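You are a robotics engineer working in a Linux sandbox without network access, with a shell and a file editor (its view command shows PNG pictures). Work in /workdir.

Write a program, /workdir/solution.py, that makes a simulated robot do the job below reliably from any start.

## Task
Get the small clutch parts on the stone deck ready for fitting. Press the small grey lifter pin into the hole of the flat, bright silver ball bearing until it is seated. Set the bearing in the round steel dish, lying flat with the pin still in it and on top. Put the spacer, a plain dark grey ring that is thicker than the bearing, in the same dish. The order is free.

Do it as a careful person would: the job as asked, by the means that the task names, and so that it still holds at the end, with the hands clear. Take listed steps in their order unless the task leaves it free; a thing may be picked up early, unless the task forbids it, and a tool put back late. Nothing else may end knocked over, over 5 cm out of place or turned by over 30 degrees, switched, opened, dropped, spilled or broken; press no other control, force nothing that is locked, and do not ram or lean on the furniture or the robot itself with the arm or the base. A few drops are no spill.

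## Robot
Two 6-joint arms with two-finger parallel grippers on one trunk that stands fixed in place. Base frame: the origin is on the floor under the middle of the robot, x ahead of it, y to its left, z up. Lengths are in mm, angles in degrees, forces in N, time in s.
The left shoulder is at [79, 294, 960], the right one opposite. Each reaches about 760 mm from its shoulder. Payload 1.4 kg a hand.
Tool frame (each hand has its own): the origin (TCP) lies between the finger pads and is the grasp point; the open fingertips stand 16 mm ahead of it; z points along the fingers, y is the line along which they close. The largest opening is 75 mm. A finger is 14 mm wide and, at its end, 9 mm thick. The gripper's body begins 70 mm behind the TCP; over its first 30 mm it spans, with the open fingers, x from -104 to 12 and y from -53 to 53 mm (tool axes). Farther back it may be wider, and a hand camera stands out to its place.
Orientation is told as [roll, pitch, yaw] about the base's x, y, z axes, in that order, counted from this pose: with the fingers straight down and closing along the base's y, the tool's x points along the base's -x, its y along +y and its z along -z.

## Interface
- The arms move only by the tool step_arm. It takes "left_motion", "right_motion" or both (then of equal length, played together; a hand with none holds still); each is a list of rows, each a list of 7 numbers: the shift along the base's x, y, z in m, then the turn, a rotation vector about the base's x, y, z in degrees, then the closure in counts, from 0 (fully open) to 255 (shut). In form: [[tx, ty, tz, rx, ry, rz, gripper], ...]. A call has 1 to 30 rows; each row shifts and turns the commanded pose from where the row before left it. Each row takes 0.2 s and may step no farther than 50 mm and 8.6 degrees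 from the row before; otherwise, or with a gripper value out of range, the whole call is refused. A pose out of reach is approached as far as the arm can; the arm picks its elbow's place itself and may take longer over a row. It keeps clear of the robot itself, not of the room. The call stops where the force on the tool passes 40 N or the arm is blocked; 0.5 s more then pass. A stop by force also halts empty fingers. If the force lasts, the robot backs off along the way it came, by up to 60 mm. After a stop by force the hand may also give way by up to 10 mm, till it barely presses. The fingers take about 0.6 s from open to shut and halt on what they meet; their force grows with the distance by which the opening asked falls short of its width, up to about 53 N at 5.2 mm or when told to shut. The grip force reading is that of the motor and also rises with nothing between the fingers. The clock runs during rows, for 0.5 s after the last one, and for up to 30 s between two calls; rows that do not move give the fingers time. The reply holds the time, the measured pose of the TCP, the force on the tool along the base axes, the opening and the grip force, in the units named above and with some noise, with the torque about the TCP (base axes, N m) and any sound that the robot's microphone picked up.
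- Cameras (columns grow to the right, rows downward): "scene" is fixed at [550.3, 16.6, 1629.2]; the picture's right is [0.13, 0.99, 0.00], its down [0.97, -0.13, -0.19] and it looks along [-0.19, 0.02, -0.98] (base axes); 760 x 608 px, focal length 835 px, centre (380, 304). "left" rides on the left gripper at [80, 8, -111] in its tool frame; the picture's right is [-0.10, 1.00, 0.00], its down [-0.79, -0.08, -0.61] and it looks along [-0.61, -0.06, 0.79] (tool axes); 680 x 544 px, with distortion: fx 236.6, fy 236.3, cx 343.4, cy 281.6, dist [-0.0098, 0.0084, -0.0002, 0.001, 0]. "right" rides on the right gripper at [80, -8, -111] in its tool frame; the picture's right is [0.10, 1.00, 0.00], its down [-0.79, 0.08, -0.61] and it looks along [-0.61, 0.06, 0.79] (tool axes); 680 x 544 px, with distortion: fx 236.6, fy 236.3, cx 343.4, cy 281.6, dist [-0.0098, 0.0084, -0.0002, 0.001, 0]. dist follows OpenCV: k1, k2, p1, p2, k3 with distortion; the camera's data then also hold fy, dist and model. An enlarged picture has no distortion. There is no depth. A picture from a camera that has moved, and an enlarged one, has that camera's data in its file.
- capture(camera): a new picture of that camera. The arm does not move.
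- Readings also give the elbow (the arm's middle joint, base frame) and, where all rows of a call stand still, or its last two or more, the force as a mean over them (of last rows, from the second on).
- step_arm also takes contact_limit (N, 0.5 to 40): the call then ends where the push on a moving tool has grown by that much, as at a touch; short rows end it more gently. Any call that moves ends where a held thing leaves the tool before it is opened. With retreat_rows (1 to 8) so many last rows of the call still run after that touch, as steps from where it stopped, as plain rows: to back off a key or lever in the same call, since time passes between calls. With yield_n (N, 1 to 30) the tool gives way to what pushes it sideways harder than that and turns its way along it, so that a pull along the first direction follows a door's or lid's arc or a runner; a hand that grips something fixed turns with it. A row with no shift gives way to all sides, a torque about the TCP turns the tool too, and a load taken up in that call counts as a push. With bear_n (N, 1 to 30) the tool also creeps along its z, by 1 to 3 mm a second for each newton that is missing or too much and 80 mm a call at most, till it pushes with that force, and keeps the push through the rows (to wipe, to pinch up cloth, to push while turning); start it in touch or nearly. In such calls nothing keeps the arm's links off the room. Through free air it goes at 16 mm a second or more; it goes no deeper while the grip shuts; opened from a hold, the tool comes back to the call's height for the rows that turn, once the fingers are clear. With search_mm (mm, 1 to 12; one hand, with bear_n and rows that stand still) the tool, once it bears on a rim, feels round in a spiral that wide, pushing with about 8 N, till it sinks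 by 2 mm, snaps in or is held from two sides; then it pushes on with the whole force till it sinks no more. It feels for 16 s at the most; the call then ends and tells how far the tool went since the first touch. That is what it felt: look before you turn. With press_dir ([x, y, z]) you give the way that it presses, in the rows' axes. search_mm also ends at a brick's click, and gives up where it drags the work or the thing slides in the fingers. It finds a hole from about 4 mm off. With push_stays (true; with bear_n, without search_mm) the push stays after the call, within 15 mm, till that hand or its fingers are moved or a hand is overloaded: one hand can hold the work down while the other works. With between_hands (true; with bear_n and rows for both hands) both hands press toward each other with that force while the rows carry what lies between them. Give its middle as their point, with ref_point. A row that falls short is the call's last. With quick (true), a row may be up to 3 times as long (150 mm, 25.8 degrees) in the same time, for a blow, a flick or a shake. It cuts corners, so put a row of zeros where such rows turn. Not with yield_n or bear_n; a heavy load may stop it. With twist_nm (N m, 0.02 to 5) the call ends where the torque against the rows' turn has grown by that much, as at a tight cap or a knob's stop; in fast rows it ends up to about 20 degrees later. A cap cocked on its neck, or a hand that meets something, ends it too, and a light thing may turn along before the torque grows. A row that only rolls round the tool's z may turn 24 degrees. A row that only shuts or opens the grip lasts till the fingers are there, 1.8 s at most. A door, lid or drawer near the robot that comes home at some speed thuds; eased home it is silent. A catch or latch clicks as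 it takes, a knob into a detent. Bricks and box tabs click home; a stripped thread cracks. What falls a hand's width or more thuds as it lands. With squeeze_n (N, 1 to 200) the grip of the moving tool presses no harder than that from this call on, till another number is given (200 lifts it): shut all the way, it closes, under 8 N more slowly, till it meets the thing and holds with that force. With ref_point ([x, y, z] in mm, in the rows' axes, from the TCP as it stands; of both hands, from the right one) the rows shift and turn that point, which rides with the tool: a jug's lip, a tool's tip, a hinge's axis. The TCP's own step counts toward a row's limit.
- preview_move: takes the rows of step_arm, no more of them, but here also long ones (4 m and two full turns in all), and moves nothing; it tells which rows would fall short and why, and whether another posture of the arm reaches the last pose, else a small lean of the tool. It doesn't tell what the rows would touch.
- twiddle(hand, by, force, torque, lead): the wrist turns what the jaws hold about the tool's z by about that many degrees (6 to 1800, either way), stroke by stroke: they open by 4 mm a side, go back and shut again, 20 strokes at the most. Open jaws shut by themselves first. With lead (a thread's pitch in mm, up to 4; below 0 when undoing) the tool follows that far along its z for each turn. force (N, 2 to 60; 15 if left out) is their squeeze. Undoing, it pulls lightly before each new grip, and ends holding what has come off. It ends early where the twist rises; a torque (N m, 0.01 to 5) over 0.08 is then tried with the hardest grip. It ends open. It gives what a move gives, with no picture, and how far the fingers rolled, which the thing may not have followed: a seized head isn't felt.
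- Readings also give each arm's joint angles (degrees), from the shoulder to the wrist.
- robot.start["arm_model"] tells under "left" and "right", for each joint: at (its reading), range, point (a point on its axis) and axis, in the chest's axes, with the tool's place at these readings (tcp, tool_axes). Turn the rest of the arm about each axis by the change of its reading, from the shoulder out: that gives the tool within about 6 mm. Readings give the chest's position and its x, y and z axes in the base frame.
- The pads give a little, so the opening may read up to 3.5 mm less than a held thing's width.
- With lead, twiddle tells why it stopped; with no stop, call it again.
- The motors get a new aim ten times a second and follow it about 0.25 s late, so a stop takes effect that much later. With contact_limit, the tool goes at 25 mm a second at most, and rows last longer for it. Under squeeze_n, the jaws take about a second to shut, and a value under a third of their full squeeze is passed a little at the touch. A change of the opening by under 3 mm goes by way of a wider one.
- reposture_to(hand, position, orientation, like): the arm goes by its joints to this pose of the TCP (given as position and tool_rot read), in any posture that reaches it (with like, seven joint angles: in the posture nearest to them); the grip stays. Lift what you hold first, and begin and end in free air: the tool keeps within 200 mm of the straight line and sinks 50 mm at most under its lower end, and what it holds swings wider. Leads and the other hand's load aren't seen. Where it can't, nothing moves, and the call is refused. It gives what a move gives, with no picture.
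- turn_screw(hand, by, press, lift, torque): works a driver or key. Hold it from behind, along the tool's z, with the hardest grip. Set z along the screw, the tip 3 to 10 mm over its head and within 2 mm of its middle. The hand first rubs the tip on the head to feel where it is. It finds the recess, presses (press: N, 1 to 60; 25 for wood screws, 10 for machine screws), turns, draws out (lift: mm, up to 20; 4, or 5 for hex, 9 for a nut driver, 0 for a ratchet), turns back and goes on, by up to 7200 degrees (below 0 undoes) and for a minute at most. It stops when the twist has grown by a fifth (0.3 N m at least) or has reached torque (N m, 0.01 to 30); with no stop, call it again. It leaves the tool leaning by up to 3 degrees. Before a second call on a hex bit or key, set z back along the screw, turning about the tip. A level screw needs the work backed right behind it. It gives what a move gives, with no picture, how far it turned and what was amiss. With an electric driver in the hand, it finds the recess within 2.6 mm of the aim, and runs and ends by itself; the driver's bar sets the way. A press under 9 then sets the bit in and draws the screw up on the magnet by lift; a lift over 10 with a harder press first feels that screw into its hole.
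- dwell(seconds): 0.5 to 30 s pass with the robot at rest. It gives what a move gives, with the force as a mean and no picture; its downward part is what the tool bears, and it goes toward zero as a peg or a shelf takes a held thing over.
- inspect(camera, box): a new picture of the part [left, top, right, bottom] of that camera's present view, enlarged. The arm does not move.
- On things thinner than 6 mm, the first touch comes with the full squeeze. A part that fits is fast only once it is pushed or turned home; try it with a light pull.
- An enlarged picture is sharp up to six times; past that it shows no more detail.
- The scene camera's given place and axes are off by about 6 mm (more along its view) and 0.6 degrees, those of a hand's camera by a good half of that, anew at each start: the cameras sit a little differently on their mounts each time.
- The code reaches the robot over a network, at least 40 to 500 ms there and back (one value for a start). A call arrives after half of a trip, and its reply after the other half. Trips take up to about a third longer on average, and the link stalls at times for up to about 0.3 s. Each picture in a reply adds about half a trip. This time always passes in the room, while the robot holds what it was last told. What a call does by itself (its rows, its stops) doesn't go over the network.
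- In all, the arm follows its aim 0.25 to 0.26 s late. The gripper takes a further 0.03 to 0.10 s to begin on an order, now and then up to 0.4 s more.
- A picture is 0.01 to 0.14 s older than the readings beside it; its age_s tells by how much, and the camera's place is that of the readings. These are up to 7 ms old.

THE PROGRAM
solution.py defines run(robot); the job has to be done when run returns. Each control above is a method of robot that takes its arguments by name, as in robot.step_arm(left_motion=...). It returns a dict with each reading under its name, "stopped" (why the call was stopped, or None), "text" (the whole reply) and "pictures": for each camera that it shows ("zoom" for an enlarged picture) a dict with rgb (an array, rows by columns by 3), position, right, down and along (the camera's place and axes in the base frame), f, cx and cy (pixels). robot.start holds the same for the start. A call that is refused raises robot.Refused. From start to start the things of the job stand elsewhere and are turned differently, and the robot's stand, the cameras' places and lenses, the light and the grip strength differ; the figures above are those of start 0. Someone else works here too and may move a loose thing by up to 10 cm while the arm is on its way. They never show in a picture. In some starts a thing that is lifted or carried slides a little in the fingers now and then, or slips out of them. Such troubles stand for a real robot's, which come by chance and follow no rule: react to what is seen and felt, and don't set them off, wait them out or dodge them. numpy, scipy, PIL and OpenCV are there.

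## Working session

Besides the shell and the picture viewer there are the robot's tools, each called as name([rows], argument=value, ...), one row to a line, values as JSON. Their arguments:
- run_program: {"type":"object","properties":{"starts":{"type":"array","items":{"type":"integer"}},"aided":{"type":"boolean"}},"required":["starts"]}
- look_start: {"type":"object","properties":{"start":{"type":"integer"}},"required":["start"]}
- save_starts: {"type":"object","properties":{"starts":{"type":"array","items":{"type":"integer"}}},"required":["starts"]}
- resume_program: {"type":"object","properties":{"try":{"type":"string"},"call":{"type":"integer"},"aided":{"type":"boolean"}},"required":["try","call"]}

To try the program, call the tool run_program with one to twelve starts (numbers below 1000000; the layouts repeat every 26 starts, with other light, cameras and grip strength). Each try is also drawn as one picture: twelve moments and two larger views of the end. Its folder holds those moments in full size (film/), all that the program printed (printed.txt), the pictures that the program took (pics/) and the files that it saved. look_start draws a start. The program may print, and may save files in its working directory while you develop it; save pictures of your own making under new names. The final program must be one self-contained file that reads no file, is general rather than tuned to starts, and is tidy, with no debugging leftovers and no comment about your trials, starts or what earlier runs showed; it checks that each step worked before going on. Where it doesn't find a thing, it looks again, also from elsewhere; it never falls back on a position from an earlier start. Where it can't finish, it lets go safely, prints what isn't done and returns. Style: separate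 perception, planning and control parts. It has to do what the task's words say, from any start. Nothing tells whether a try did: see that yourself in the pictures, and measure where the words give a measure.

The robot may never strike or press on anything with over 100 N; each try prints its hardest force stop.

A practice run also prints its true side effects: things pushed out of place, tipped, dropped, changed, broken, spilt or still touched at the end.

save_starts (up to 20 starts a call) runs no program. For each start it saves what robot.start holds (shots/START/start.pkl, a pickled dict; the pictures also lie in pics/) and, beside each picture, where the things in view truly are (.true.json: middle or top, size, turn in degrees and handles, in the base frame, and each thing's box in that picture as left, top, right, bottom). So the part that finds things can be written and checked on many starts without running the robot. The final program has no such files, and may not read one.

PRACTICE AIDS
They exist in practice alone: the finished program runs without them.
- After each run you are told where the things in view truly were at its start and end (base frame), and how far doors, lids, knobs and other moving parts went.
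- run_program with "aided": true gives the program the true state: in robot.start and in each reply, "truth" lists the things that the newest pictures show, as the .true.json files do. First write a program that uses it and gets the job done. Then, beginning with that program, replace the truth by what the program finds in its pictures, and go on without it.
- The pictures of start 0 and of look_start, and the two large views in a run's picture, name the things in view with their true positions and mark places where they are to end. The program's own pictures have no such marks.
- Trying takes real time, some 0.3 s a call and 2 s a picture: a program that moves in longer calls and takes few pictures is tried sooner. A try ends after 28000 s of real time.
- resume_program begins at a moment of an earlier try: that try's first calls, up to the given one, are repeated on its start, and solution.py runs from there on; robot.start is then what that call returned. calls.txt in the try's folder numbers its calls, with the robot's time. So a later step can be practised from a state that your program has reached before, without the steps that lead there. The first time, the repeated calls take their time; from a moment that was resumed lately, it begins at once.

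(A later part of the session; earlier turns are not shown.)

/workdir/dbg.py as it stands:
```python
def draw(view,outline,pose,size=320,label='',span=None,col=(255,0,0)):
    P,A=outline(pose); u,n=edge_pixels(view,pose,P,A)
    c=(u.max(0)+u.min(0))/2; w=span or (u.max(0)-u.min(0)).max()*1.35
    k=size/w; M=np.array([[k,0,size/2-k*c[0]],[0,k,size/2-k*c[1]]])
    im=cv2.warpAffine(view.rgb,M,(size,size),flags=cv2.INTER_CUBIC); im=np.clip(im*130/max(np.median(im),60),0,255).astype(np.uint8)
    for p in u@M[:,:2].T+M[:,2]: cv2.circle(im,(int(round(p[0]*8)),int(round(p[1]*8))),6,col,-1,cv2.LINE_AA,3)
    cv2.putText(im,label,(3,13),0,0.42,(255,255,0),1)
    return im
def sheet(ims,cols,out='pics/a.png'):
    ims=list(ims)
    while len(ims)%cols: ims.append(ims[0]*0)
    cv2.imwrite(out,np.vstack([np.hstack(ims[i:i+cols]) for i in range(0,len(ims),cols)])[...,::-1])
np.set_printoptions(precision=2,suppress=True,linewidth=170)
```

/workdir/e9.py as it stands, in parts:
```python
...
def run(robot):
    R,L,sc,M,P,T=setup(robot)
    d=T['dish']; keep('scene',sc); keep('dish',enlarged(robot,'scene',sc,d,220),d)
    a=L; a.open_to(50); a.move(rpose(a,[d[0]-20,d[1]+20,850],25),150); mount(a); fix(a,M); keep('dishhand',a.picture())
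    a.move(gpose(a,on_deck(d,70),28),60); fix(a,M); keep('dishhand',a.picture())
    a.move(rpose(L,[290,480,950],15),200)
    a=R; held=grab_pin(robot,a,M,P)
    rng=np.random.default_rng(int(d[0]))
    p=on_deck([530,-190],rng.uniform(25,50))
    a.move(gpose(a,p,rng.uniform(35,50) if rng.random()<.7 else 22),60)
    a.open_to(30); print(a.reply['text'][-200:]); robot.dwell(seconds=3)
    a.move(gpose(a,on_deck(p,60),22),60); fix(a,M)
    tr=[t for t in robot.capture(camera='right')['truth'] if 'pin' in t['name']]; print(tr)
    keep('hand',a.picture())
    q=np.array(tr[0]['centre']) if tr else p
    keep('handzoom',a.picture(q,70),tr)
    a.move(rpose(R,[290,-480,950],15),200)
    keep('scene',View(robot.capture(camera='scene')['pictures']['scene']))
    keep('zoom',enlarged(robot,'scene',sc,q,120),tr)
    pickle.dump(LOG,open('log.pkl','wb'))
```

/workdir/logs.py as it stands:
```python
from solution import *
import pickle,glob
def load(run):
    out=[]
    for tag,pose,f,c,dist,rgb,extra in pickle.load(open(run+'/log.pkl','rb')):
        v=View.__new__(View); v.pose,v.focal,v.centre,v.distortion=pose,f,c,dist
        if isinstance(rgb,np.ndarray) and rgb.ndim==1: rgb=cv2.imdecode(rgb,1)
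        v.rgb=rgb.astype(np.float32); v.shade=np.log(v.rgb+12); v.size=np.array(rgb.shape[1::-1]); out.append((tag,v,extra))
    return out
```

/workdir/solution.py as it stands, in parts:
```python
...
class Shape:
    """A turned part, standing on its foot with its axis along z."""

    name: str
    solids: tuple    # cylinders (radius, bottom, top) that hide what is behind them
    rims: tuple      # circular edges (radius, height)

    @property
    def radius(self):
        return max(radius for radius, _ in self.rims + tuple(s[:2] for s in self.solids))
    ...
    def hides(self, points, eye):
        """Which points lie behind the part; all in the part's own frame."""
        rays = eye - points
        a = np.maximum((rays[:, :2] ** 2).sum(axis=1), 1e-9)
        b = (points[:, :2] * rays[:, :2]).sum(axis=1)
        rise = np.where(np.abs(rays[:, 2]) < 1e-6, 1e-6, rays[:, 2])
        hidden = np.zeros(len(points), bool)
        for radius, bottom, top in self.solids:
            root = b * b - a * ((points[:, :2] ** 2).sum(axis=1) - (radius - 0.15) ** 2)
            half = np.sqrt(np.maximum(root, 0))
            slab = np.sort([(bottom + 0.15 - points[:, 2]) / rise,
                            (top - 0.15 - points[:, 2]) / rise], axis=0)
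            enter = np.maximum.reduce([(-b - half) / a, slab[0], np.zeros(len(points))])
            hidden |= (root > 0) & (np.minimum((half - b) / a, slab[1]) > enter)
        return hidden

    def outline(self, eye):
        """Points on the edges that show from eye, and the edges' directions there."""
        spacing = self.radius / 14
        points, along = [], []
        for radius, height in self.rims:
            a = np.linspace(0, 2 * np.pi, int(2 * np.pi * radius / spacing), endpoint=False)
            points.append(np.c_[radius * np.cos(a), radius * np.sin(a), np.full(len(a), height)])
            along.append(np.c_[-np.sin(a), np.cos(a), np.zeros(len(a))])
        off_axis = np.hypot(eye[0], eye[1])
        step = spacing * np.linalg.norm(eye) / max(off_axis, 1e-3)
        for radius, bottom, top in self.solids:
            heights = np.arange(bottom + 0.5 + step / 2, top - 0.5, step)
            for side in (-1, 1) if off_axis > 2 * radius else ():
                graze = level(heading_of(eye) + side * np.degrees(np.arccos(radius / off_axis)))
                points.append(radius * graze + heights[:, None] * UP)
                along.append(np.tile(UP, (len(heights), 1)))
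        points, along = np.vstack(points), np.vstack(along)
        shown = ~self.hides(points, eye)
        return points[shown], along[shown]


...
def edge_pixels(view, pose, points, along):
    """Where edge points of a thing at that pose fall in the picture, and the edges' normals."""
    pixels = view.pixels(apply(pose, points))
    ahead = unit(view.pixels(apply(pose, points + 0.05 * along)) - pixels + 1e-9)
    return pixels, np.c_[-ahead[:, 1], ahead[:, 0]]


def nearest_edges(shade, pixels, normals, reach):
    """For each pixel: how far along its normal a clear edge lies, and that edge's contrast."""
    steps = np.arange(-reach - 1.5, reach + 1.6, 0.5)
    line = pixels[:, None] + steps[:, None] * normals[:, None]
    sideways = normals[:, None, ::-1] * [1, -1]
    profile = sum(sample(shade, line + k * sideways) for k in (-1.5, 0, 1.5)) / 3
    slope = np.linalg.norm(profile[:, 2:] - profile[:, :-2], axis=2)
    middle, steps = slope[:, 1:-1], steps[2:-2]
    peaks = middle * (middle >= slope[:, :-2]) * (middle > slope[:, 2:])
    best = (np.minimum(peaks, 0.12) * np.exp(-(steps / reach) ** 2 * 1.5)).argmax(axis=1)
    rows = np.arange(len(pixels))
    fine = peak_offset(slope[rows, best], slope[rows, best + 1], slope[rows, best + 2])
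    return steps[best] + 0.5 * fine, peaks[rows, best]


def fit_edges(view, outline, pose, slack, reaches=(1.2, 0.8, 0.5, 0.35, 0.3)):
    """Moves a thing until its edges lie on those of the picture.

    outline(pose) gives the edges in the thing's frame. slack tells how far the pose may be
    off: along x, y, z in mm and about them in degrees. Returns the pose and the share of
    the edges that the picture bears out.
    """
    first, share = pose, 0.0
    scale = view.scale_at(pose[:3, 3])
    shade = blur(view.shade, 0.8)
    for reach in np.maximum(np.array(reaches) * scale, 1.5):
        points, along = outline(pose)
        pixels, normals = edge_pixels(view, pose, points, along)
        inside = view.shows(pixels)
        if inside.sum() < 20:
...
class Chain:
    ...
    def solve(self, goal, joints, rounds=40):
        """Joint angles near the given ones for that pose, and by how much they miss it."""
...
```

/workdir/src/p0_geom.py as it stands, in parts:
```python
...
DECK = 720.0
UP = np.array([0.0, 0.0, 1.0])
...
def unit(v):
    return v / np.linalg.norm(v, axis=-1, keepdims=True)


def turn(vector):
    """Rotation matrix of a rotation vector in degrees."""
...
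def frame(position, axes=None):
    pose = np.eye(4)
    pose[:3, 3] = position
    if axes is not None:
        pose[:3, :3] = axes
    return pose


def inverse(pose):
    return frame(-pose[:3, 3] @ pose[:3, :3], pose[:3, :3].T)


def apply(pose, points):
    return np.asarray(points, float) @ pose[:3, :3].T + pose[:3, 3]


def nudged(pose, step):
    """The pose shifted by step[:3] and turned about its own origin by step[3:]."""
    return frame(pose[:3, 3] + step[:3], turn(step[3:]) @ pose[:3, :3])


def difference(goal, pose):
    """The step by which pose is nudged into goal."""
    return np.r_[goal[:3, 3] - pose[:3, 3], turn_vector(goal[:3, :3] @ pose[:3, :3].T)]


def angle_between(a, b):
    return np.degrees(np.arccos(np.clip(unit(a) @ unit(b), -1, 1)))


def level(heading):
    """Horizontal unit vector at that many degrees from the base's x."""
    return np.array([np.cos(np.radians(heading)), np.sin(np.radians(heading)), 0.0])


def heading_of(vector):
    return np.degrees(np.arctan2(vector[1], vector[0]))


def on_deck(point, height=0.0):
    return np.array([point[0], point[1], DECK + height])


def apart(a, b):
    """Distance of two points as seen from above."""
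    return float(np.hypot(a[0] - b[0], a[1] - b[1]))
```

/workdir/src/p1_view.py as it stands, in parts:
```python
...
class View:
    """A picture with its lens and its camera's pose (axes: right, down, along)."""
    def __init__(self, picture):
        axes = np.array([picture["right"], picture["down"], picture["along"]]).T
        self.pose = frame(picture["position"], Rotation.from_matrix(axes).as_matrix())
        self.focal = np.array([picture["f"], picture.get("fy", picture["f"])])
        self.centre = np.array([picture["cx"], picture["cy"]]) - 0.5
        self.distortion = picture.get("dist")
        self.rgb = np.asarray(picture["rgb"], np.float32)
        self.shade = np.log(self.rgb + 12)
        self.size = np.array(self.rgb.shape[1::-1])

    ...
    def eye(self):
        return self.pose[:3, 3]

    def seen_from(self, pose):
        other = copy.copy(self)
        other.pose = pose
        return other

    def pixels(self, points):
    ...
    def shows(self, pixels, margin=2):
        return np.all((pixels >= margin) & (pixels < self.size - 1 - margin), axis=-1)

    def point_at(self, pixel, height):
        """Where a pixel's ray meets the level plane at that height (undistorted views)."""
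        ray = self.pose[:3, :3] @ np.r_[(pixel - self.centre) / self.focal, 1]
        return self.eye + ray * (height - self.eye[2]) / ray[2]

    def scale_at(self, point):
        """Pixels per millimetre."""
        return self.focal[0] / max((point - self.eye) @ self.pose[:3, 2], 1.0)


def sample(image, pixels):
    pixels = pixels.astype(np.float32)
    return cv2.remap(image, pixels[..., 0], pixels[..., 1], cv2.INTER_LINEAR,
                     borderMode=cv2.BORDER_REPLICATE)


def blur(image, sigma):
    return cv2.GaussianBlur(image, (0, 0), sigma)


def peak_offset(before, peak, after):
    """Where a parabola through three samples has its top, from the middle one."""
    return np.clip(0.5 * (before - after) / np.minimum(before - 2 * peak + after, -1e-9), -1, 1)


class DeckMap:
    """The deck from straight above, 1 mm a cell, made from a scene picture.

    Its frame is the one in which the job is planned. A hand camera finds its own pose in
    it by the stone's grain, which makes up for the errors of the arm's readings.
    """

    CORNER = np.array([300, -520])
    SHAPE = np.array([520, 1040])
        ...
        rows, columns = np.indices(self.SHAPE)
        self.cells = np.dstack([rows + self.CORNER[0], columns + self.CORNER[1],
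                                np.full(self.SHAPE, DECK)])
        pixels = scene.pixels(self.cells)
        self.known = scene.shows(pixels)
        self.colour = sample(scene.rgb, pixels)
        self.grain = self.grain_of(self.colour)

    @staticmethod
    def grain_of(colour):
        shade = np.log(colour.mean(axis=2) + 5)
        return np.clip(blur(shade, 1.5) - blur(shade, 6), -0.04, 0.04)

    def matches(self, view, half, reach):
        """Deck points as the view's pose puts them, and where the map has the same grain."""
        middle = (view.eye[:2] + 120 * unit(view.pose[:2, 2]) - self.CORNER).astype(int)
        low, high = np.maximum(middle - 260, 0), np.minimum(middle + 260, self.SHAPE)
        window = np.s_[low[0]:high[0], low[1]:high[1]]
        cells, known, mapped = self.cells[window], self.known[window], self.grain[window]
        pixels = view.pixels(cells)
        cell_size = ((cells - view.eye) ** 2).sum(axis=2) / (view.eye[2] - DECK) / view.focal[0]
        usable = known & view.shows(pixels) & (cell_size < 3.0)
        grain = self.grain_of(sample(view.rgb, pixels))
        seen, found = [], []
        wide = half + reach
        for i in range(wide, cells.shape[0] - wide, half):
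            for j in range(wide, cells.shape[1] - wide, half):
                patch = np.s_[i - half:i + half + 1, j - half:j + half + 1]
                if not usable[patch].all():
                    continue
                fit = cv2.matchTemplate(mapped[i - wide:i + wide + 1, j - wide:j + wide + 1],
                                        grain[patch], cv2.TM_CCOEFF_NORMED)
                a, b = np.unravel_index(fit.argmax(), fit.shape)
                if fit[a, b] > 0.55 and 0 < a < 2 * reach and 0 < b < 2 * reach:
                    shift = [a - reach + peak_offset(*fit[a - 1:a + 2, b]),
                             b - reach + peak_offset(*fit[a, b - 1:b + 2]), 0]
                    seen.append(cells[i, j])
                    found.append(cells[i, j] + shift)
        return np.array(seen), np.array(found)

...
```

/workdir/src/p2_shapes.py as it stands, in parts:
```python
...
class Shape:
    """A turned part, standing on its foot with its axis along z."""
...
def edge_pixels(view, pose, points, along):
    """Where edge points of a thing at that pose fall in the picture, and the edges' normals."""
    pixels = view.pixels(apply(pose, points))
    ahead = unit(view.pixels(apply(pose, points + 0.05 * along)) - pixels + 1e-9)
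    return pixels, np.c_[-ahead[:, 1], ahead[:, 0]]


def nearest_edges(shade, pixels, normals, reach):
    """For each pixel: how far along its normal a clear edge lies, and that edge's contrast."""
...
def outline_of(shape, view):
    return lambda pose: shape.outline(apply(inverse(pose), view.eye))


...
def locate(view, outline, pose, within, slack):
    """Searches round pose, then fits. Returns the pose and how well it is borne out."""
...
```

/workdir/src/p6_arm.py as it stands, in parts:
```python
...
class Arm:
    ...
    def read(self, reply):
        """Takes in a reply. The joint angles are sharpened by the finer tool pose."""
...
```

View /workdir/pics/a.png

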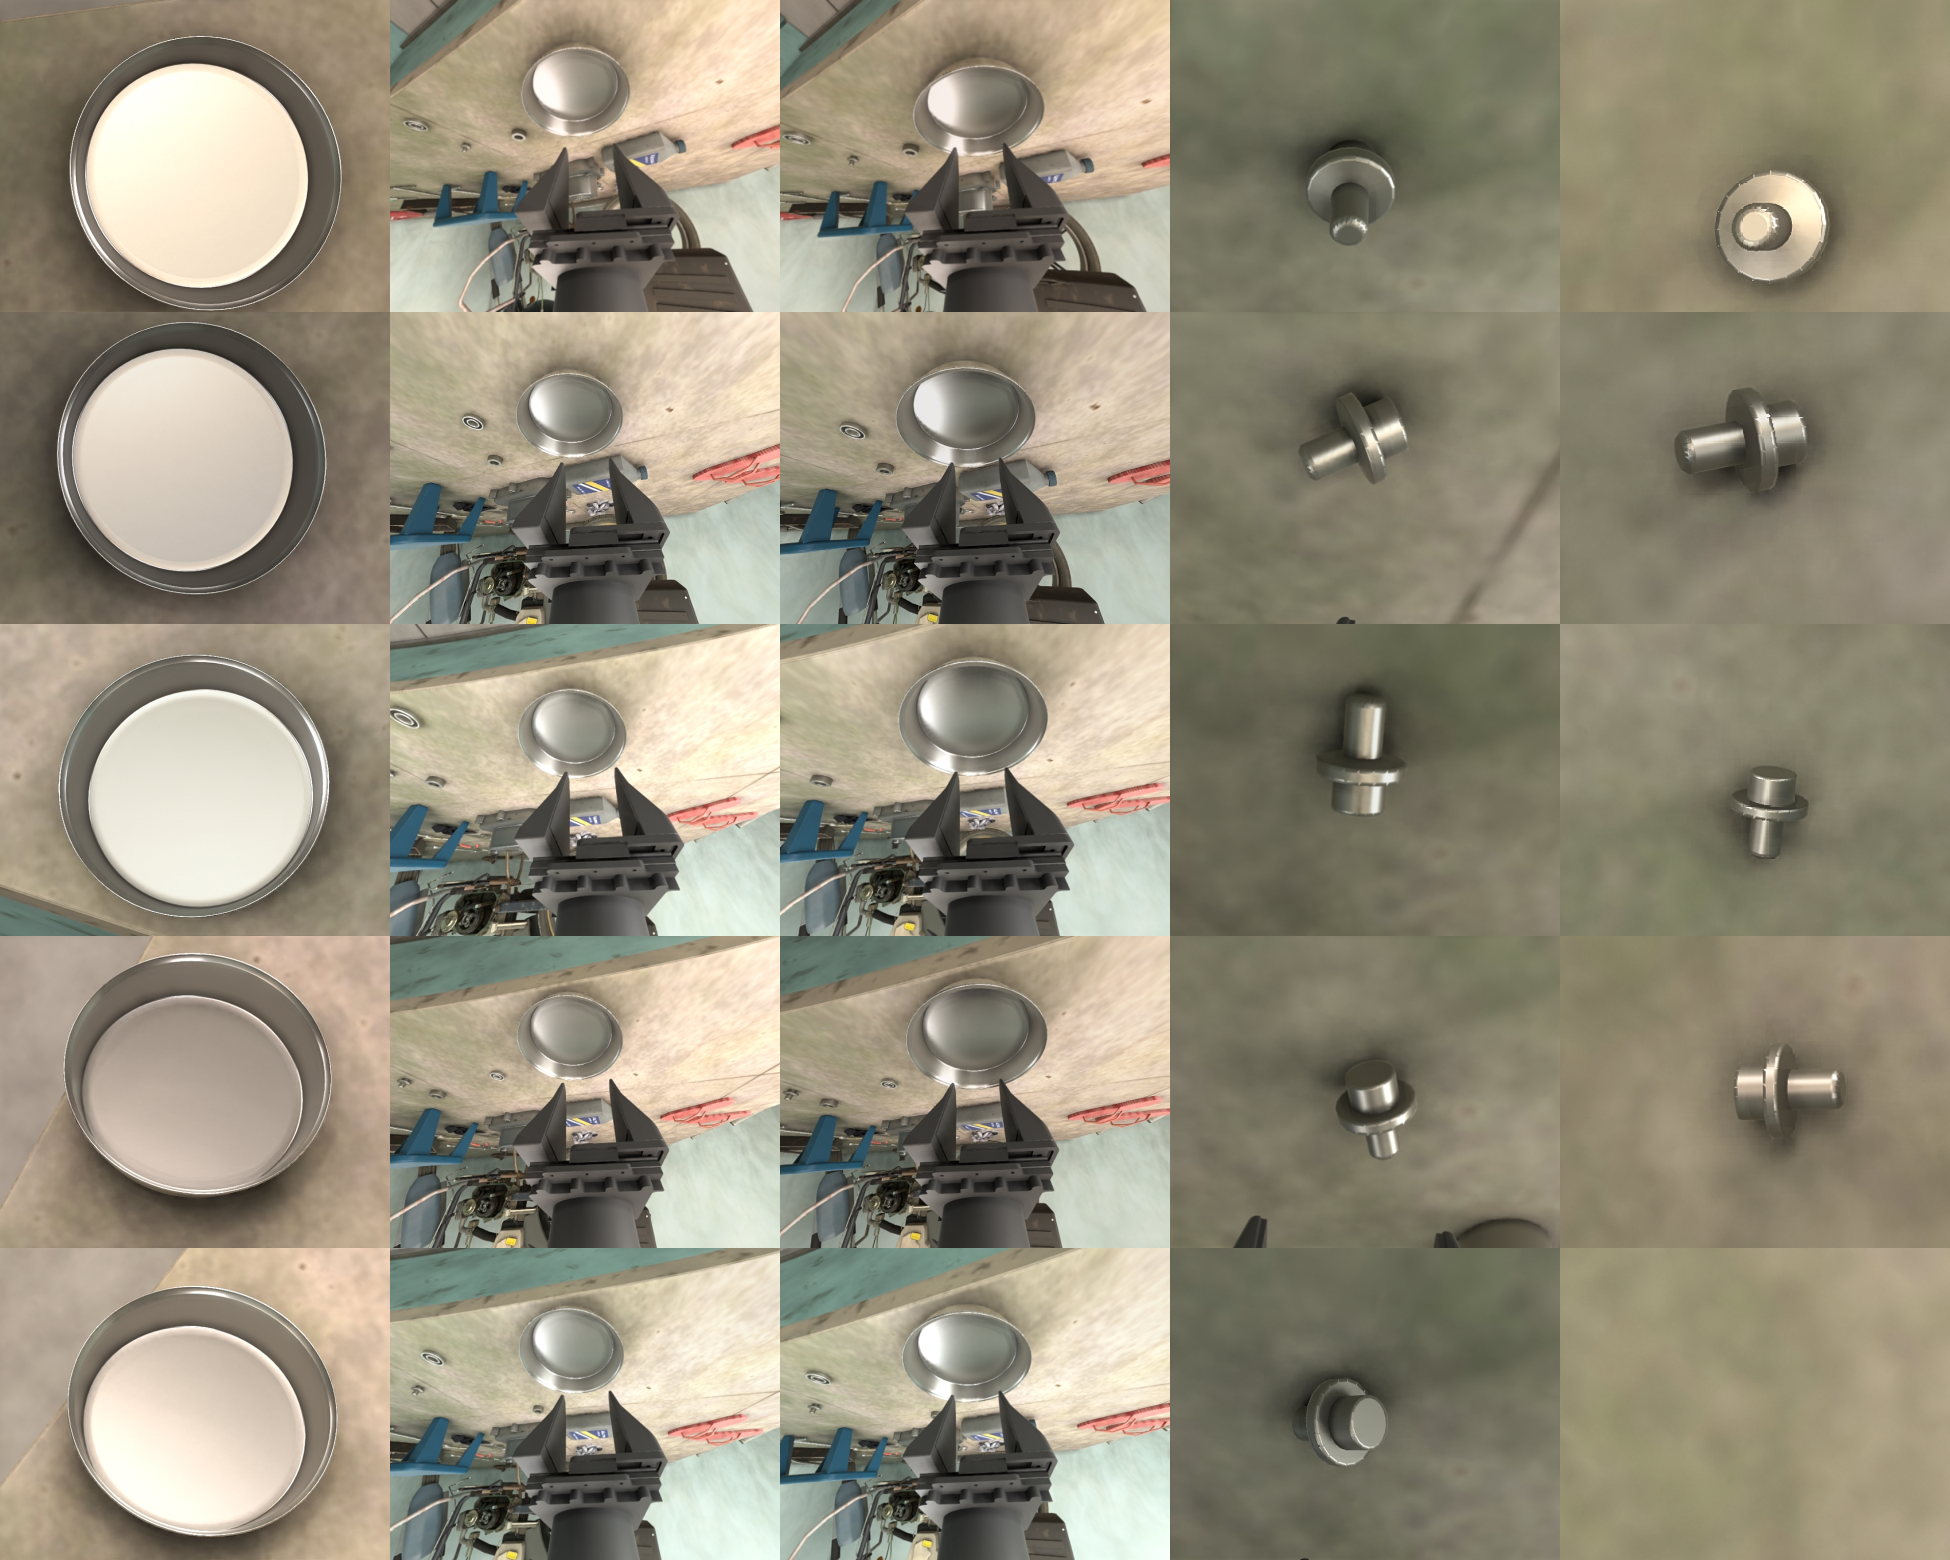

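```bash
cd /workdir && cat > t_d2.py <<'E'
from logs import *
exec(open('dbg.py').read())
def ring(r,h,c,n=180):
    a=np.linspace(0,2*np.pi,n,endpoint=False); return np.c_[c[0]+r*np.cos(a),c[1]+r*np.sin(a),np.full(n,720+h)],np.c_[-np.sin(a),np.cos(a),0*a]
ims=[]
for s in (0,1,7,14,12):
    L=load(f'runs/014_start{s}'); V=[v for t,v,e in L if t in('dish','dishhand')]; d=[e for t,v,e in L if t=='dish'][0]
    D=Shape('d',(),((74.8,41.5),(63.5,5)))
    p,sh=locate(V[0],outline_of(D,V[0]),frame(on_deck(d)),25,[5,5,.01,.1,.1,.01]); x=np.r_[p[:2,3],74.8,41.5,63.5,5]
    for it in range(6):
        obs=[]
        for v in V:
            for k in (0,1):
                P,A=ring(x[2+2*k],x[3+2*k],x); u,n=edge_pixels(v,np.eye(4),P,A); o,c=nearest_edges(blur(v.shade,.8),u,n,2.5); obs.append((v,k,u+o[:,None]*n,n,(c>.05)*1.))
        f=lambda x:np.concatenate([((v.pixels(ring(x[2+2*k],x[3+2*k],x)[0])-u)*n).sum(1)*w for v,k,u,n,w in obs])
        x=least_squares(f,x,loss='cauchy',f_scale=.5).x
    print(s,x,sh)
    for v in V: ims.append(draw(v,outline_of(Shape('d',(),((x[2],x[3]),(x[4],x[5]))),v),frame(on_deck(x)),480))
sheet(ims[:6],3)
E
python3 t_d2.py
```

```text
0 [531.88 166.86  74.63  41.02  63.32  10.01] 0.51982182264328
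1 [569.13 173.3   74.33  40.91  63.     9.43] 0.5388553142547607
7 [494.81 260.47  74.62  41.43  63.62  10.28] 0.530231237411499
14 [483.62 268.94  74.63  41.45  63.89  10.48] 0.4816981852054596
12 [495.13 230.3   74.17  41.36  63.51  10.62] 0.4047134518623352
```

View /workdir/pics/a.png

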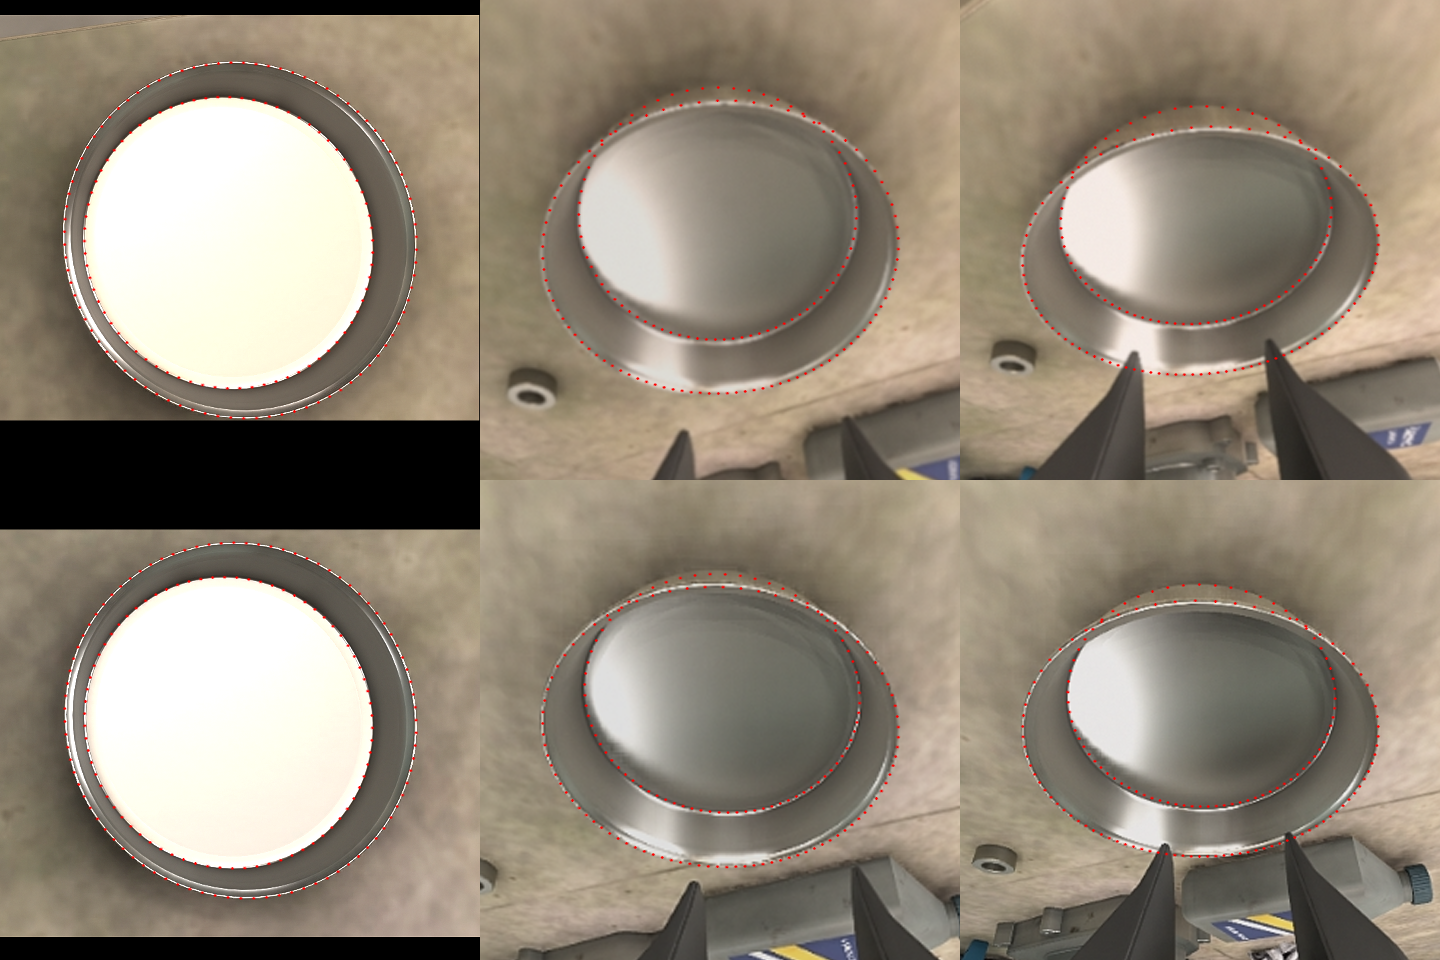

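```bash
cd /workdir && mkdir -p old && cp -r src old/src1 && cat >> src/p0_geom.py <<'E'


def raised(pose, height):
    return frame(pose[:3, 3] + height * UP, pose[:3, :3])


def heading_gap(a, b):
    return abs((a - b + 180) % 360 - 180)
E
python3 - <<'E'
s=open('/workdir/src/p1_view.py').read()
a=s.index("class DeckMap:"); b=s.index("    @staticmethod\n    def grain_of")
s=s[:a]+'''class Eye:
    """A camera at its present pose, and the pictures that it can take from there."""

    def __init__(self, robot, camera, pose=None):
        self.robot, self.camera = robot, camera
        self.lens = View(robot.start["pictures"][camera])
        if pose is not None:
            self.lens = self.lens.seen_from(pose)

    def wide(self):
        picture = self.robot.capture(camera=self.camera)["pictures"][self.camera]
        return View(picture).seen_from(self.lens.pose)

    def close_up(self, point, span):
        """An enlarged picture of so many mm round a point."""
        size = self.lens.size
        width = np.clip(span * self.lens.scale_at(point), size[0] / 6, size[0])
        half = width / 2 * size / size[0]
        middle = np.clip(self.lens.pixels(point), half, size - half)
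        box = np.r_[middle - half, middle + half].round().tolist()
        picture = self.robot.inspect(camera=self.camera, box=box)["pictures"]["zoom"]
        return View(picture).seen_from(self.lens.pose)


GRID_CORNER, GRID_SHAPE = np.array([300, -520]), np.array([560, 1040])
GRID = np.dstack([*(np.indices(GRID_SHAPE) + GRID_CORNER[:, None, None]),
                  np.full(GRID_SHAPE, DECK)])


def from_above(view, height=0.0, cells=GRID):
    """The picture laid on a level plane, 1 mm a cell, and where it is sharp enough there."""
    points = cells + height * UP
    pixels = view.pixels(points)
    blurring = ((points - view.eye) ** 2).sum(axis=2) / view.focal[0]
    sharp = blurring < 3.0 * (view.eye[2] - DECK - height)
    return sample(view.rgb, pixels), view.shows(pixels) & sharp


class DeckMap:
    """The deck from straight above, made from a scene picture.

    Its frame is the one in which the job is planned. A hand camera finds its own pose in
    it by the stone's grain, which makes up for the errors of the arm's readings.
    """

    def __init__(self, scene):
        self.colour, self.known = from_above(scene)
        self.grain = self.grain_of(self.colour)

'''+s[b:]
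a=s.index("        middle = (view.eye[:2] + 120"); b=s.index("        seen, found = [], []")
s=s[:a]+'''        middle = (view.eye[:2] + 120 * unit(view.pose[:2, 2]) - GRID_CORNER).astype(int)
        low, high = np.maximum(middle - 260, 0), np.minimum(middle + 260, GRID_SHAPE)
        window = np.s_[low[0]:high[0], low[1]:high[1]]
        cells, mapped = GRID[window], self.grain[window]
        colour, usable = from_above(view, cells=cells)
        grain, usable = self.grain_of(colour), usable & self.known[window]
'''+s[b:]
open('/workdir/src/p1_view.py','w').write(s)
E
cat > src/p2_shapes.py <<'E'


# ======================================================================================
# Perception: the parts and the fingers, found by their edges
# ======================================================================================

@dataclass(frozen=True)
class Shape:
    """A turned part, standing on its foot with its axis along z."""

    name: str
    solids: tuple         # cylinders (radius, bottom, top) that hide what is behind them
    rims: tuple           # circular edges (radius, height)
    grip: tuple = ()      # where it is held when it stands: (radius, the fingertips' height)
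    waist: float = 0.0    # the height of its widest part, where it is held when it lies
    tilts: tuple = ()     # the angles at which it comes to rest when it has fallen over

    @property
    def radius(self):
        return max(radius for radius, _ in self.rims)

    @property
    def height(self):
        return max(height for _, height in self.rims)

    def span_at(self, tilt):
        """The heights of its lowest and highest points over the middle of its foot."""
        radii, heights = np.maximum(self.rims, 0).T
        middles, slants = heights * np.cos(np.radians(tilt)), radii * np.sin(np.radians(tilt))
        return (middles - slants).min(), (middles + slants).max()

    def hides(self, points, eye):
        """Which points lie behind the part; all in the part's own frame."""
        rays = eye - points
        a = np.maximum((rays[:, :2] ** 2).sum(axis=1), 1e-9)
        b = (points[:, :2] * rays[:, :2]).sum(axis=1)
        rise = np.where(np.abs(rays[:, 2]) < 1e-6, 1e-6, rays[:, 2])
        hidden = np.zeros(len(points), bool)
        for radius, bottom, top in self.solids:
            root = b * b - a * ((points[:, :2] ** 2).sum(axis=1) - (radius - 0.15) ** 2)
            half = np.sqrt(np.maximum(root, 0))
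            slab = np.sort([(bottom + 0.15 - points[:, 2]) / rise,
                            (top - 0.15 - points[:, 2]) / rise], axis=0)
            enter = np.maximum.reduce([(-b - half) / a, slab[0], np.zeros(len(points))])
            hidden |= (root > 0) & (np.minimum((half - b) / a, slab[1]) > enter)
        return hidden

    def outline(self, eye):
        """Points on the edges that show from eye, and the edges' directions there."""
        spacing = 1.0
        points, along = [], []
        for radius, height in self.rims:
            a = np.linspace(0, 2 * np.pi, int(2 * np.pi * radius / spacing), endpoint=False)
            points.append(np.c_[radius * np.cos(a), radius * np.sin(a), np.full(len(a), height)])
            along.append(np.c_[-np.sin(a), np.cos(a), np.zeros(len(a))])
        off_axis = np.hypot(eye[0], eye[1])
        step = spacing * np.linalg.norm(eye) / max(off_axis, 1e-3)
        for radius, bottom, top in self.solids:
            heights = np.arange(bottom + 0.5 + step / 2, top - 0.5, step)
            for side in (-1, 1) if off_axis > 2 * radius else ():
                graze = level(heading_of(eye) + side * np.degrees(np.arccos(radius / off_axis)))
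                points.append(radius * graze + heights[:, None] * UP)
                along.append(np.tile(UP, (len(heights), 1)))
        points, along = np.vstack(points), np.vstack(along)
        shown = ~self.hides(points, eye)
        return points[shown], along[shown]


PIN = Shape("pin", ((5.9, 0, 7), (9.4, 7, 9.5), (3.95, 9.5, 20.8)),
            ((5.5, -0.2), (5.9, 6.6), (9.4, 6.9), (9.4, 9.5), (3.95, 10.4), (3.9, 20.9), (2.8, 22)),
            grip=(3.95, 12.0), waist=8.5, tilts=(62, 78, 97, 117))
BEARING = Shape("bearing", ((13.9, 0, 7.2),),
                ((13.7, -0.2), (13.9, 7.4), (11.4, 7.35), (8.5, 7.35), (6.2, 7.35)),
                grip=(14, 1.8), waist=4.0, tilts=(90,))
FITTED = Shape("bearing with the pin", ((13.9, 0, 7.2), (9.4, 7.2, 10.5), (3.95, 10.5, 21.8)),
               ((13.7, -0.2), (13.9, 7.4), (11.4, 7.35), (9.4, 7.9), (9.4, 10.5), (3.95, 11.4),
                (3.9, 21.9), (2.8, 23)),
               grip=(3.95, 13.0), waist=4.0, tilts=(90, 124))
SPACER = Shape("spacer", ((14.9, 0, 13.2),),
               ((14.6, -0.3), (14.9, 13.4), (14.3, 14), (9.0, 14), (8.35, 13.4)),
               grip=(15, 4.0), waist=7.0, tilts=(90,))
DISH = Shape("dish", (), ((74.5, 41.3), (63.5, 10.0)))
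DISH_FLOOR = 6.0


@dataclass
class Thing:
    """A part at its pose, and the share of its edges that a picture bore out."""

    shape: Shape
    pose: np.ndarray
    share: float = 0.0

    @property
    def axis(self):
        return self.pose[:3, 2]

    @property
    def tilt(self):
        return angle_between(self.axis, UP)

    @property
    def stands(self):
        return self.tilt < 15

    @property
    def foot(self):
        return self.pose[:3, 3]

    @property
    def middle(self):
        return self.foot + self.axis * self.shape.height / 2

    @property
    def bottom(self):
        return self.foot[2] + self.shape.span_at(self.tilt)[0]

    @property
    def top(self):
        return self.foot[2] + self.shape.span_at(self.tilt)[1]

    def moved_by(self, pose):
        return Thing(self.shape, pose @ self.pose, self.share)


def resting(shape, point, tilt=0, heading=0):
    """A thing whose middle is over a point of the surface on which it rests."""
    axes = turn([0, 0, heading]) @ turn([0, tilt, 0])
    foot = point - axes[:, 2] * [1, 1, 0] * shape.height / 2
    return Thing(shape, frame(foot - (shape.span_at(tilt)[0] if tilt else 0) * UP, axes))


def edge_pixels(view, pose, points, along):
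    """Where edge points of a thing at that pose fall in the picture, and the edges' normals."""
    pixels = view.pixels(apply(pose, points))
    ahead = unit(view.pixels(apply(pose, points + 0.05 * along)) - pixels + 1e-9)
    return pixels, np.c_[-ahead[:, 1], ahead[:, 0]]


def nearest_edges(shade, pixels, normals, reach):
    """For each pixel: how far along its normal a clear edge lies, and that edge's contrast."""
    steps = np.arange(-reach - 1.5, reach + 1.6, 0.5)
    line = pixels[:, None] + steps[:, None] * normals[:, None]
    sideways = normals[:, None, ::-1] * [1, -1]
    profile = sum(sample(shade, line + k * sideways) for k in (-1.5, 0, 1.5)) / 3
    slope = np.linalg.norm(profile[:, 2:] - profile[:, :-2], axis=2)
    middle, steps = slope[:, 1:-1], steps[2:-2]
    peaks = middle * (middle >= slope[:, :-2]) * (middle > slope[:, 2:])
    best = (np.minimum(peaks, 0.12) * np.exp(-(steps / reach) ** 2 * 1.5)).argmax(axis=1)
    rows = np.arange(len(pixels))
    fine = peak_offset(slope[rows, best], slope[rows, best + 1], slope[rows, best + 2])
    return steps[best] + 0.5 * fine, peaks[rows, best]


def fit_edges(view, outline, pose, slack):
    """Moves a thing until its edges lie on those of the picture.

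    outline(pose) gives the edges in the thing's frame. slack tells how far the pose may be
    off: along x, y, z in mm and about them in degrees. Returns the pose and the share of
    the edges that the picture bears out.
    """
    first, share = pose, 0.0
    scale = view.scale_at(pose[:3, 3])
    for reach in np.maximum(np.array([1.2, 0.8, 0.5, 0.35, 0.3]) * scale, 1.5):
        points, along = outline(pose)
        pixels, normals = edge_pixels(view, pose, points, along)
        inside = view.shows(pixels)
        if inside.sum() < 20:
            return first, 0.0
        points, pixels, normals = points[inside], pixels[inside], normals[inside]
        offsets, contrast = nearest_edges(view.shade, pixels, normals, reach)
        trust = np.clip((contrast - 0.015) / 0.04, 0, 1)
        slopes = np.column_stack([
            ((view.pixels(apply(nudged(pose, 0.01 * e), points)) - pixels) * normals).sum(axis=1)
            for e in np.eye(6)]) / 0.01
        prior = 1 / np.asarray(slack, float) ** 2
        step = np.zeros(6)
        for _ in range(5):
            misses = offsets - slopes @ step
            weights = trust / (1 + (misses / (0.4 * reach)) ** 2) ** 2 / 8
            step = np.linalg.solve(slopes.T @ (slopes * weights[:, None]) + np.diag(prior),
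                                   slopes.T @ (weights * offsets) + prior * difference(first, pose))
        pose = nudged(pose, step)
        near = np.abs(offsets - slopes @ step) < max(0.2 * scale, 0.8)
        share = float((trust * near).sum() / len(inside))
    return pose, share


def edge_field(shade):
    """A picture's edges as vectors at twice their angle, no longer than one."""
    dx, dy = (cv2.Scharr(shade, cv2.CV_32F, *order) / 32 for order in ((1, 0), (0, 1)))
    field = np.dstack([(dx * dx - dy * dy).sum(axis=2), (2 * dx * dy).sum(axis=2)])
    return field / (np.linalg.norm(field, axis=2, keepdims=True) + 0.06 ** 2)


def likeness(field, spots, normals):
    """For each cell, how well edges at these spots from it agree with the edge field."""
    spots = np.round(spots).astype(int)
    half = np.abs(spots).max() + 1
    stamp = np.zeros((2 * half + 1, 2 * half + 1, 2), np.float32)
    doubled = np.c_[normals[:, 0] ** 2 - normals[:, 1] ** 2, 2 * normals[:, 0] * normals[:, 1]]
    np.add.at(stamp, (spots[:, 1] + half, spots[:, 0] + half), doubled / len(spots))
    return sum(cv2.filter2D(field[..., k], -1, stamp[..., k], borderType=cv2.BORDER_CONSTANT)
               for k in (0, 1))


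class Finder:
    """Looks for outlines in a picture, within so many mm of a point."""

    def __init__(self, view, point, within):
        self.view, self.scale = view, view.scale_at(point)
        self.shrink = min(1.0, 2 / self.scale)
        self.field = edge_field(cv2.resize(view.shade, None, fx=self.shrink, fy=self.shrink,
                                           interpolation=cv2.INTER_AREA))
        self.cells = (np.dstack(np.indices(self.field.shape[:2])[::-1]) + 0.5) / self.shrink - 0.5
        self.beyond = np.linalg.norm(self.cells - view.pixels(point), axis=2) > within * self.scale

    def search(self, outline, pose, middle, level_only):
        """Shifts the pose, level or across the view, to the best match: (score, pose)."""
        pixels, normals = edge_pixels(self.view, pose, *outline(pose))
        origin = self.view.pixels(middle)
        score = likeness(self.field, (pixels - origin) * self.shrink, normals)
        score[self.beyond] = -1
        best = np.unravel_index(score.argmax(), score.shape)
        if level_only:
            shift = self.view.point_at(self.cells[best], middle[2]) - middle
        else:
            shift = self.view.pose[:3, :2] @ (self.cells[best] - origin) / self.scale
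        return float(score[best]), frame(shift) @ pose

    def best_of(self, guesses, slack, level_only=True, fitted=3):
        """The one of the guessed things that the picture bears out best, fitted to it."""
        def outline(shape):
            return lambda pose: shape.outline(apply(inverse(pose), self.view.eye))

        matches = [(*self.search(outline(guess.shape), guess.pose, guess.middle, level_only),
                    guess.shape) for guess in guesses]
        matches.sort(key=lambda match: -match[0])
        return max((Thing(shape, *fit_edges(self.view, outline(shape), pose, slack))
                    for _, pose, shape in matches[:fitted]), key=lambda thing: thing.share)


STANDING_SLACK = (5, 5, 0.7, 0.3, 0.3, 0.01)
LYING_SLACK = (5, 5, 0.7, 8, 8, 8)
HELD_SLACK = (1.5, 0.7, 1.5, 1, 4, 1)

FINGER_EDGE = np.array([[6.0, 1.2, 15.3], [6.0, 2.44, 15.2], [5.8, 3.0, 14.6],
                        [5.9, 7.6, -11.6], [6.2, 14.8, -29.5]])


def fingers_in(view, gap):
    """Where the open fingers show in a view posed in the tool's frame: (pose, share)."""
    points, along = [], []
    for side in (-1, 1):
        corners = (FINGER_EDGE + [0, gap / 2, 0]) * [1, side, 1]
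        for a, b, count in zip(corners, corners[1:], (4, 3, 25, 20)):
            points += [a + (b - a) * (i + 0.5) / count for i in range(count)]
            along += [unit(b - a)] * count

    def outline(_):
        return np.array(points), np.array(along)

    _, pose = Finder(view, np.zeros(3), 9).search(outline, np.eye(4), np.zeros(3), False)
    return fit_edges(view, outline, pose, (4, 4, 4, 0.35, 0.35, 0.35))
E
sed -i 's/self.shade = np.log(self.rgb + 12)/self.shade = blur(np.log(self.rgb + 12), 0.8)/' src/p1_view.py
sed -i 's/v.shade=np.log(v.rgb+12)/v.shade=blur(np.log(v.rgb+12),.8)/' logs.py
cat > src/p3_scene.py <<'E'


# ======================================================================================
# Perception: what lies where on the deck
# ======================================================================================

SURE = 0.5    # the share of a part's edges that has to show


def cell_of(point):
    """The column and row of a point in the pictures from above."""
    return tuple(int(v) for v in (point[:2] - GRID_CORNER)[::-1])


def steepness(colour, sigma):
    shade = blur(np.log(colour + 12), sigma)
    squares = sum(cv2.Scharr(shade, cv2.CV_32F, *order) ** 2 for order in ((1, 0), (0, 1)))
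    return np.sqrt(squares.mean(axis=2)) / 32


def find_dish(view):
    """The dish, by its two circles, or None."""
    angles = np.linspace(0, 2 * np.pi, 400)
    normals = np.c_[np.cos(angles), np.sin(angles)]
    score = 0
    for radius, height in DISH.rims:
        colour, sharp = from_above(view, height)
        field = edge_field(blur(np.log(colour + 12), 1.0)) * sharp[..., None]
        score = score + blur(likeness(field, radius * normals, normals), 1.0) / 2
    best = np.unravel_index(score.argmax(), score.shape)
    return Thing(DISH, frame(GRID[best]), score[best]) if score[best] > 0.25 else None


def in_dish(point, dish):
    return dish is not None and apart(point, dish.foot) < DISH.rims[1][0]


def surface_at(point, dish):
    """The point of the deck or of the dish's floor under a point."""
    return on_deck(point, DISH_FLOOR if in_dish(point, dish) else 0)


def traced(view, circles, thickness):
    """A mask, seen from above, of level circles (middle, radius) as the view shows them."""
    mask = np.zeros(GRID_SHAPE, np.uint8)
    for middle, radius in circles:
        stretch = (view.eye[2] - DECK) / (view.eye[2] - middle[2])
        centre = cell_of(view.eye + (middle - view.eye) * stretch)
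        cv2.circle(mask, centre, int(radius * stretch), 1, thickness)
    return mask > 0


def blobs_in(view, dish, count):
    """The places where something small stands out from the stone, the clearest first."""
    def disc(outer, inner=-1):
        distance = np.hypot(*np.mgrid[-outer:outer + 1, -outer:outer + 1])
        inside = ((distance <= outer) & (distance > inner)).astype(np.float32)
        return inside / inside.sum()

    colour, sharp = from_above(view)
    busy = np.clip((steepness(colour, 0.8) - 0.015) / 0.03, 0, 1) * sharp
    if dish is not None:
        busy[traced(view, [(dish.foot + h * UP, radius) for radius, h in DISH.rims], 11)] = 0
    score = cv2.filter2D(busy, -1, disc(13)) - cv2.filter2D(busy, -1, disc(30, 20))
    score[~sharp | (GRID[..., 0] < 350)] = 0
    places = []
    while len(places) < count and score.max() > 0.2:
        best = np.unravel_index(score.argmax(), score.shape)
        places.append(surface_at(GRID[best], dish))
        cv2.circle(score, cell_of(GRID[best]), 20, 0, -1)
    return places


def recognise(view, place):
    """The part that a close-up shows near a place, standing or fallen over, or None."""
    shapes = (FITTED, BEARING, SPACER, PIN)
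    finder = Finder(view, place + 6 * UP, 16)
    found = {shape: finder.best_of([resting(shape, place)], STANDING_SLACK) for shape in shapes}
    if max(thing.share for thing in found.values()) < SURE + 0.15:
        for shape in shapes:
            guesses = [resting(shape, place, tilt, heading) for tilt in shape.tilts
                       for heading in range(0, 360, 15)]
            found[shape] = max(found[shape], finder.best_of(guesses, LYING_SLACK, fitted=4),
                               key=lambda thing: thing.share)
    if found[FITTED].share > max(SURE, found[PIN].share - 0.15):
        del found[PIN]
    best = max(found.values(), key=lambda thing: thing.share)
    return best if best.share > SURE else None


def clutter_in(view, things):
    """For each cell of the deck, how far off the nearest large unknown thing shows."""
    colour, sharp = from_above(view)
    edges = (steepness(colour, 1.5) > 0.028) & sharp
    edges &= GRID[..., 0] > min(thing.foot[0] for thing in things)
    edges &= ~traced(view, [(on_deck(thing.middle, height), thing.shape.radius + 16)
                            for thing in things for height in (0, thing.top - DECK)], -1)
    free = np.ones(GRID_SHAPE, np.uint8)
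    for contour in cv2.findContours(edges.astype(np.uint8), cv2.RETR_EXTERNAL,
                                    cv2.CHAIN_APPROX_SIMPLE)[0]:
        short, long = sorted(cv2.minAreaRect(contour)[1])
        if short > 25 and long > 50:
            cv2.fillConvexPoly(free, cv2.convexHull(contour), 0)
    return cv2.distanceTransform(free, cv2.DIST_L2, 3)
E
cat src/p0_geom.py src/p1_view.py src/p2_shapes.py src/p3_scene.py > solution.py
cat > t_rec.py <<'E'
from logs import *
import time
exec(open('dbg.py').read())
ims=[]
for s in (0,1,7,14,12):
    L=load(f'runs/014_start{s}')
    for t,v,e in L:
        if t in('scene','dishhand','hand'):
            t0=time.time(); d=find_dish(v); B=blobs_in(v,d,6); print(s,t,d and (d.foot,round(d.share,2)),[b[:2].astype(int).tolist() for b in B],round(time.time()-t0,2))
            if t=='hand' or t=='scene': last=B
        if t in('handzoom','zoom'):
            c=np.array(e[0]['centre']); p=min(last,key=lambda b:apart(b,c))
            t0=time.time(); th=recognise(v,p)
            print('   ',t,c,e[0]['tilt'],p,th and (th.shape.name,th.middle,round(th.tilt),round(th.share,2)),round(time.time()-t0,2))
            if th: ims.append(draw(v,lambda p:th.shape.outline(apply(inverse(p),v.eye)),th.pose,320,f'{th.shape.name} {th.share:.2f}'))
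sheet(ims,5)
E
python3 t_rec.py
```

```text
0 scene (array([532., 166., 720.]), np.float32(0.75)) [[472, -126], [371, 2], [552, -132], [573, 7], [376, 40], [374, -43]] 1.46
0 dishhand (array([533., 167., 720.]), np.float32(0.61)) [[587, -10], [416, 92], [559, 119], [650, 139], [576, 12], [420, -12]] 1.13
0 dishhand (array([533., 166., 720.]), np.float32(0.56)) [[418, 104], [661, 184], [612, 111], [669, 142], [418, 62], [423, 16]] 1.0
0 hand None [[531, -188], [472, -129], [473, -109], [690, -250], [636, -188], [424, -134]] 0.99
    handzoom [ 519. -187.  731.] 0 [ 531. -188.  720.] ('pin', array([ 529.23, -186.74,  731.18]), 0, 0.78) 0.18
0 scene (array([532., 166., 720.]), np.float32(0.75)) [[472, -126], [531, -187], [370, 3], [579, 4], [376, 37], [373, -45]] 0.92
    zoom [ 519. -187.  731.] 0 [ 531. -187.  720.] ('pin', array([ 529.67, -186.72,  731.02]), 0, 0.67) 0.21
1 scene (array([569., 173., 720.]), np.float32(0.74)) [[539, 16], [770, -106], [537, -187], [639, -41], [389, 6], [790, -201]] 0.85
1 dishhand (array([569., 174., 720.]), np.float32(0.58)) [[540, 13], [724, 229], [723, 155], [725, 209], [584, 121], [722, 180]] 0.98
1 dishhand (array([571., 173., 720.]), np.float32(0.62)) [[541, 10], [707, 155], [725, 223], [587, 120], [640, 72], [648, 114]] 0.97
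1 hand None [[539, -205], [541, 22], [675, -304], [629, -43], [611, -128], [626, -191]] 1.03
    handzoom [ 542. -202.  730.] 62 [ 539. -205.  720.] ('pin', array([ 536.51, -207.36,  730.05]), 63, 0.69) 5.21
1 scene (array([569., 173., 720.]), np.float32(0.75)) [[539, 16], [537, -207], [770, -106], [639, -41], [389, 6], [790, -201]] 0.92
    zoom [ 542. -202.  730.] 62 [ 537. -207.  720.] ('pin', array([ 536.98, -207.4 ,  730.04]), 63, 0.74) 8.99
7 scene (array([496., 261., 720.]), np.float32(0.65)) [[444, 33], [575, -76], [779, -54], [830, 66], [535, -136], [725, -445]] 1.17
7 dishhand (array([496., 261., 720.]), np.float32(0.57)) [[442, 30], [615, 337], [408, 94], [603, 225], [412, 265], [505, 207]] 1.3
7 dishhand (array([496., 260., 720.]), np.float32(0.6)) [[651, 310], [630, 251], [576, 209], [564, 170], [644, 188], [502, 207]] 1.29
7 hand None [[522, -189], [589, -62], [450, 29], [625, -125], [673, -252], [643, -188]] 1.1
    handzoom [ 523. -187.  728.] 117 [ 522. -189.  720.] ('pin', array([ 516.63, -190.47,  727.78]), 117, 0.71) 5.15
7 scene (array([496., 261., 720.]), np.float32(0.66)) [[444, 33], [520, -191], [576, -75], [779, -54], [830, 66], [725, -445]] 1.15
    zoom [ 523. -187.  728.] 117 [ 520. -191.  720.] ('pin', array([ 516.93, -190.43,  728.01]), 117, 0.73) 19.36
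14 scene (array([484., 269., 720.]), np.float32(0.64)) [[561, 81], [379, -78], [781, -41], [826, 89], [545, -127], [818, 390]] 1.08
14 dishhand (array([485., 270., 720.]), np.float32(0.58)) [[558, 85], [633, 211], [642, 341], [411, 155], [409, 90], [410, 275]] 1.13
14 dishhand (array([485., 269., 720.]), np.float32(0.58)) [[554, 88], [620, 264], [567, 220], [597, 208], [555, 181], [413, 106]] 1.43
14 hand None [[556, -178], [619, -103], [633, -193], [687, -242], [692, -265], [653, -192]] 1.46
    handzoom [ 548. -182.  730.] 78 [ 556. -178.  720.] ('pin', array([ 553.77, -176.96,  729.62]), 79, 0.72) 6.3
14 scene (array([484., 269., 720.]), np.float32(0.63)) [[561, 81], [553, -179], [379, -78], [781, -41], [826, 89], [818, 390]] 1.29
    zoom [ 548. -182.  730.] 78 [ 553. -179.  720.] None 13.98
12 scene (array([496., 231., 720.]), np.float32(0.7)) [[482, -12], [382, -72], [834, 71], [677, 86], [549, -138], [793, 94]] 1.12
12 dishhand (array([496., 231., 720.]), np.float32(0.58)) [[480, -9], [641, 167], [654, 297], [634, 295], [419, 139], [422, 261]] 1.22
12 dishhand (array([496., 230., 720.]), np.float32(0.6)) [[632, 210], [576, 177], [611, 163], [509, 176], [421, 261], [414, 93]] 1.14
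12 hand None [[548, -198], [482, -6], [685, -261], [639, -192], [619, -193], [427, -105]] 1.17
    handzoom [ 538. -193.  728.] 117 [ 548. -198.  720.] ('pin', array([ 545.36, -198.44,  727.97]), 117, 0.76) 5.3
12 scene (array([496., 231., 720.]), np.float32(0.7)) [[482, -12], [381, -71], [834, 71], [677, 86], [793, 94], [382, -126]] 1.27
    zoom [ 538. -193.  728.] 117 [ 382. -126.  720.] None 11.26
```

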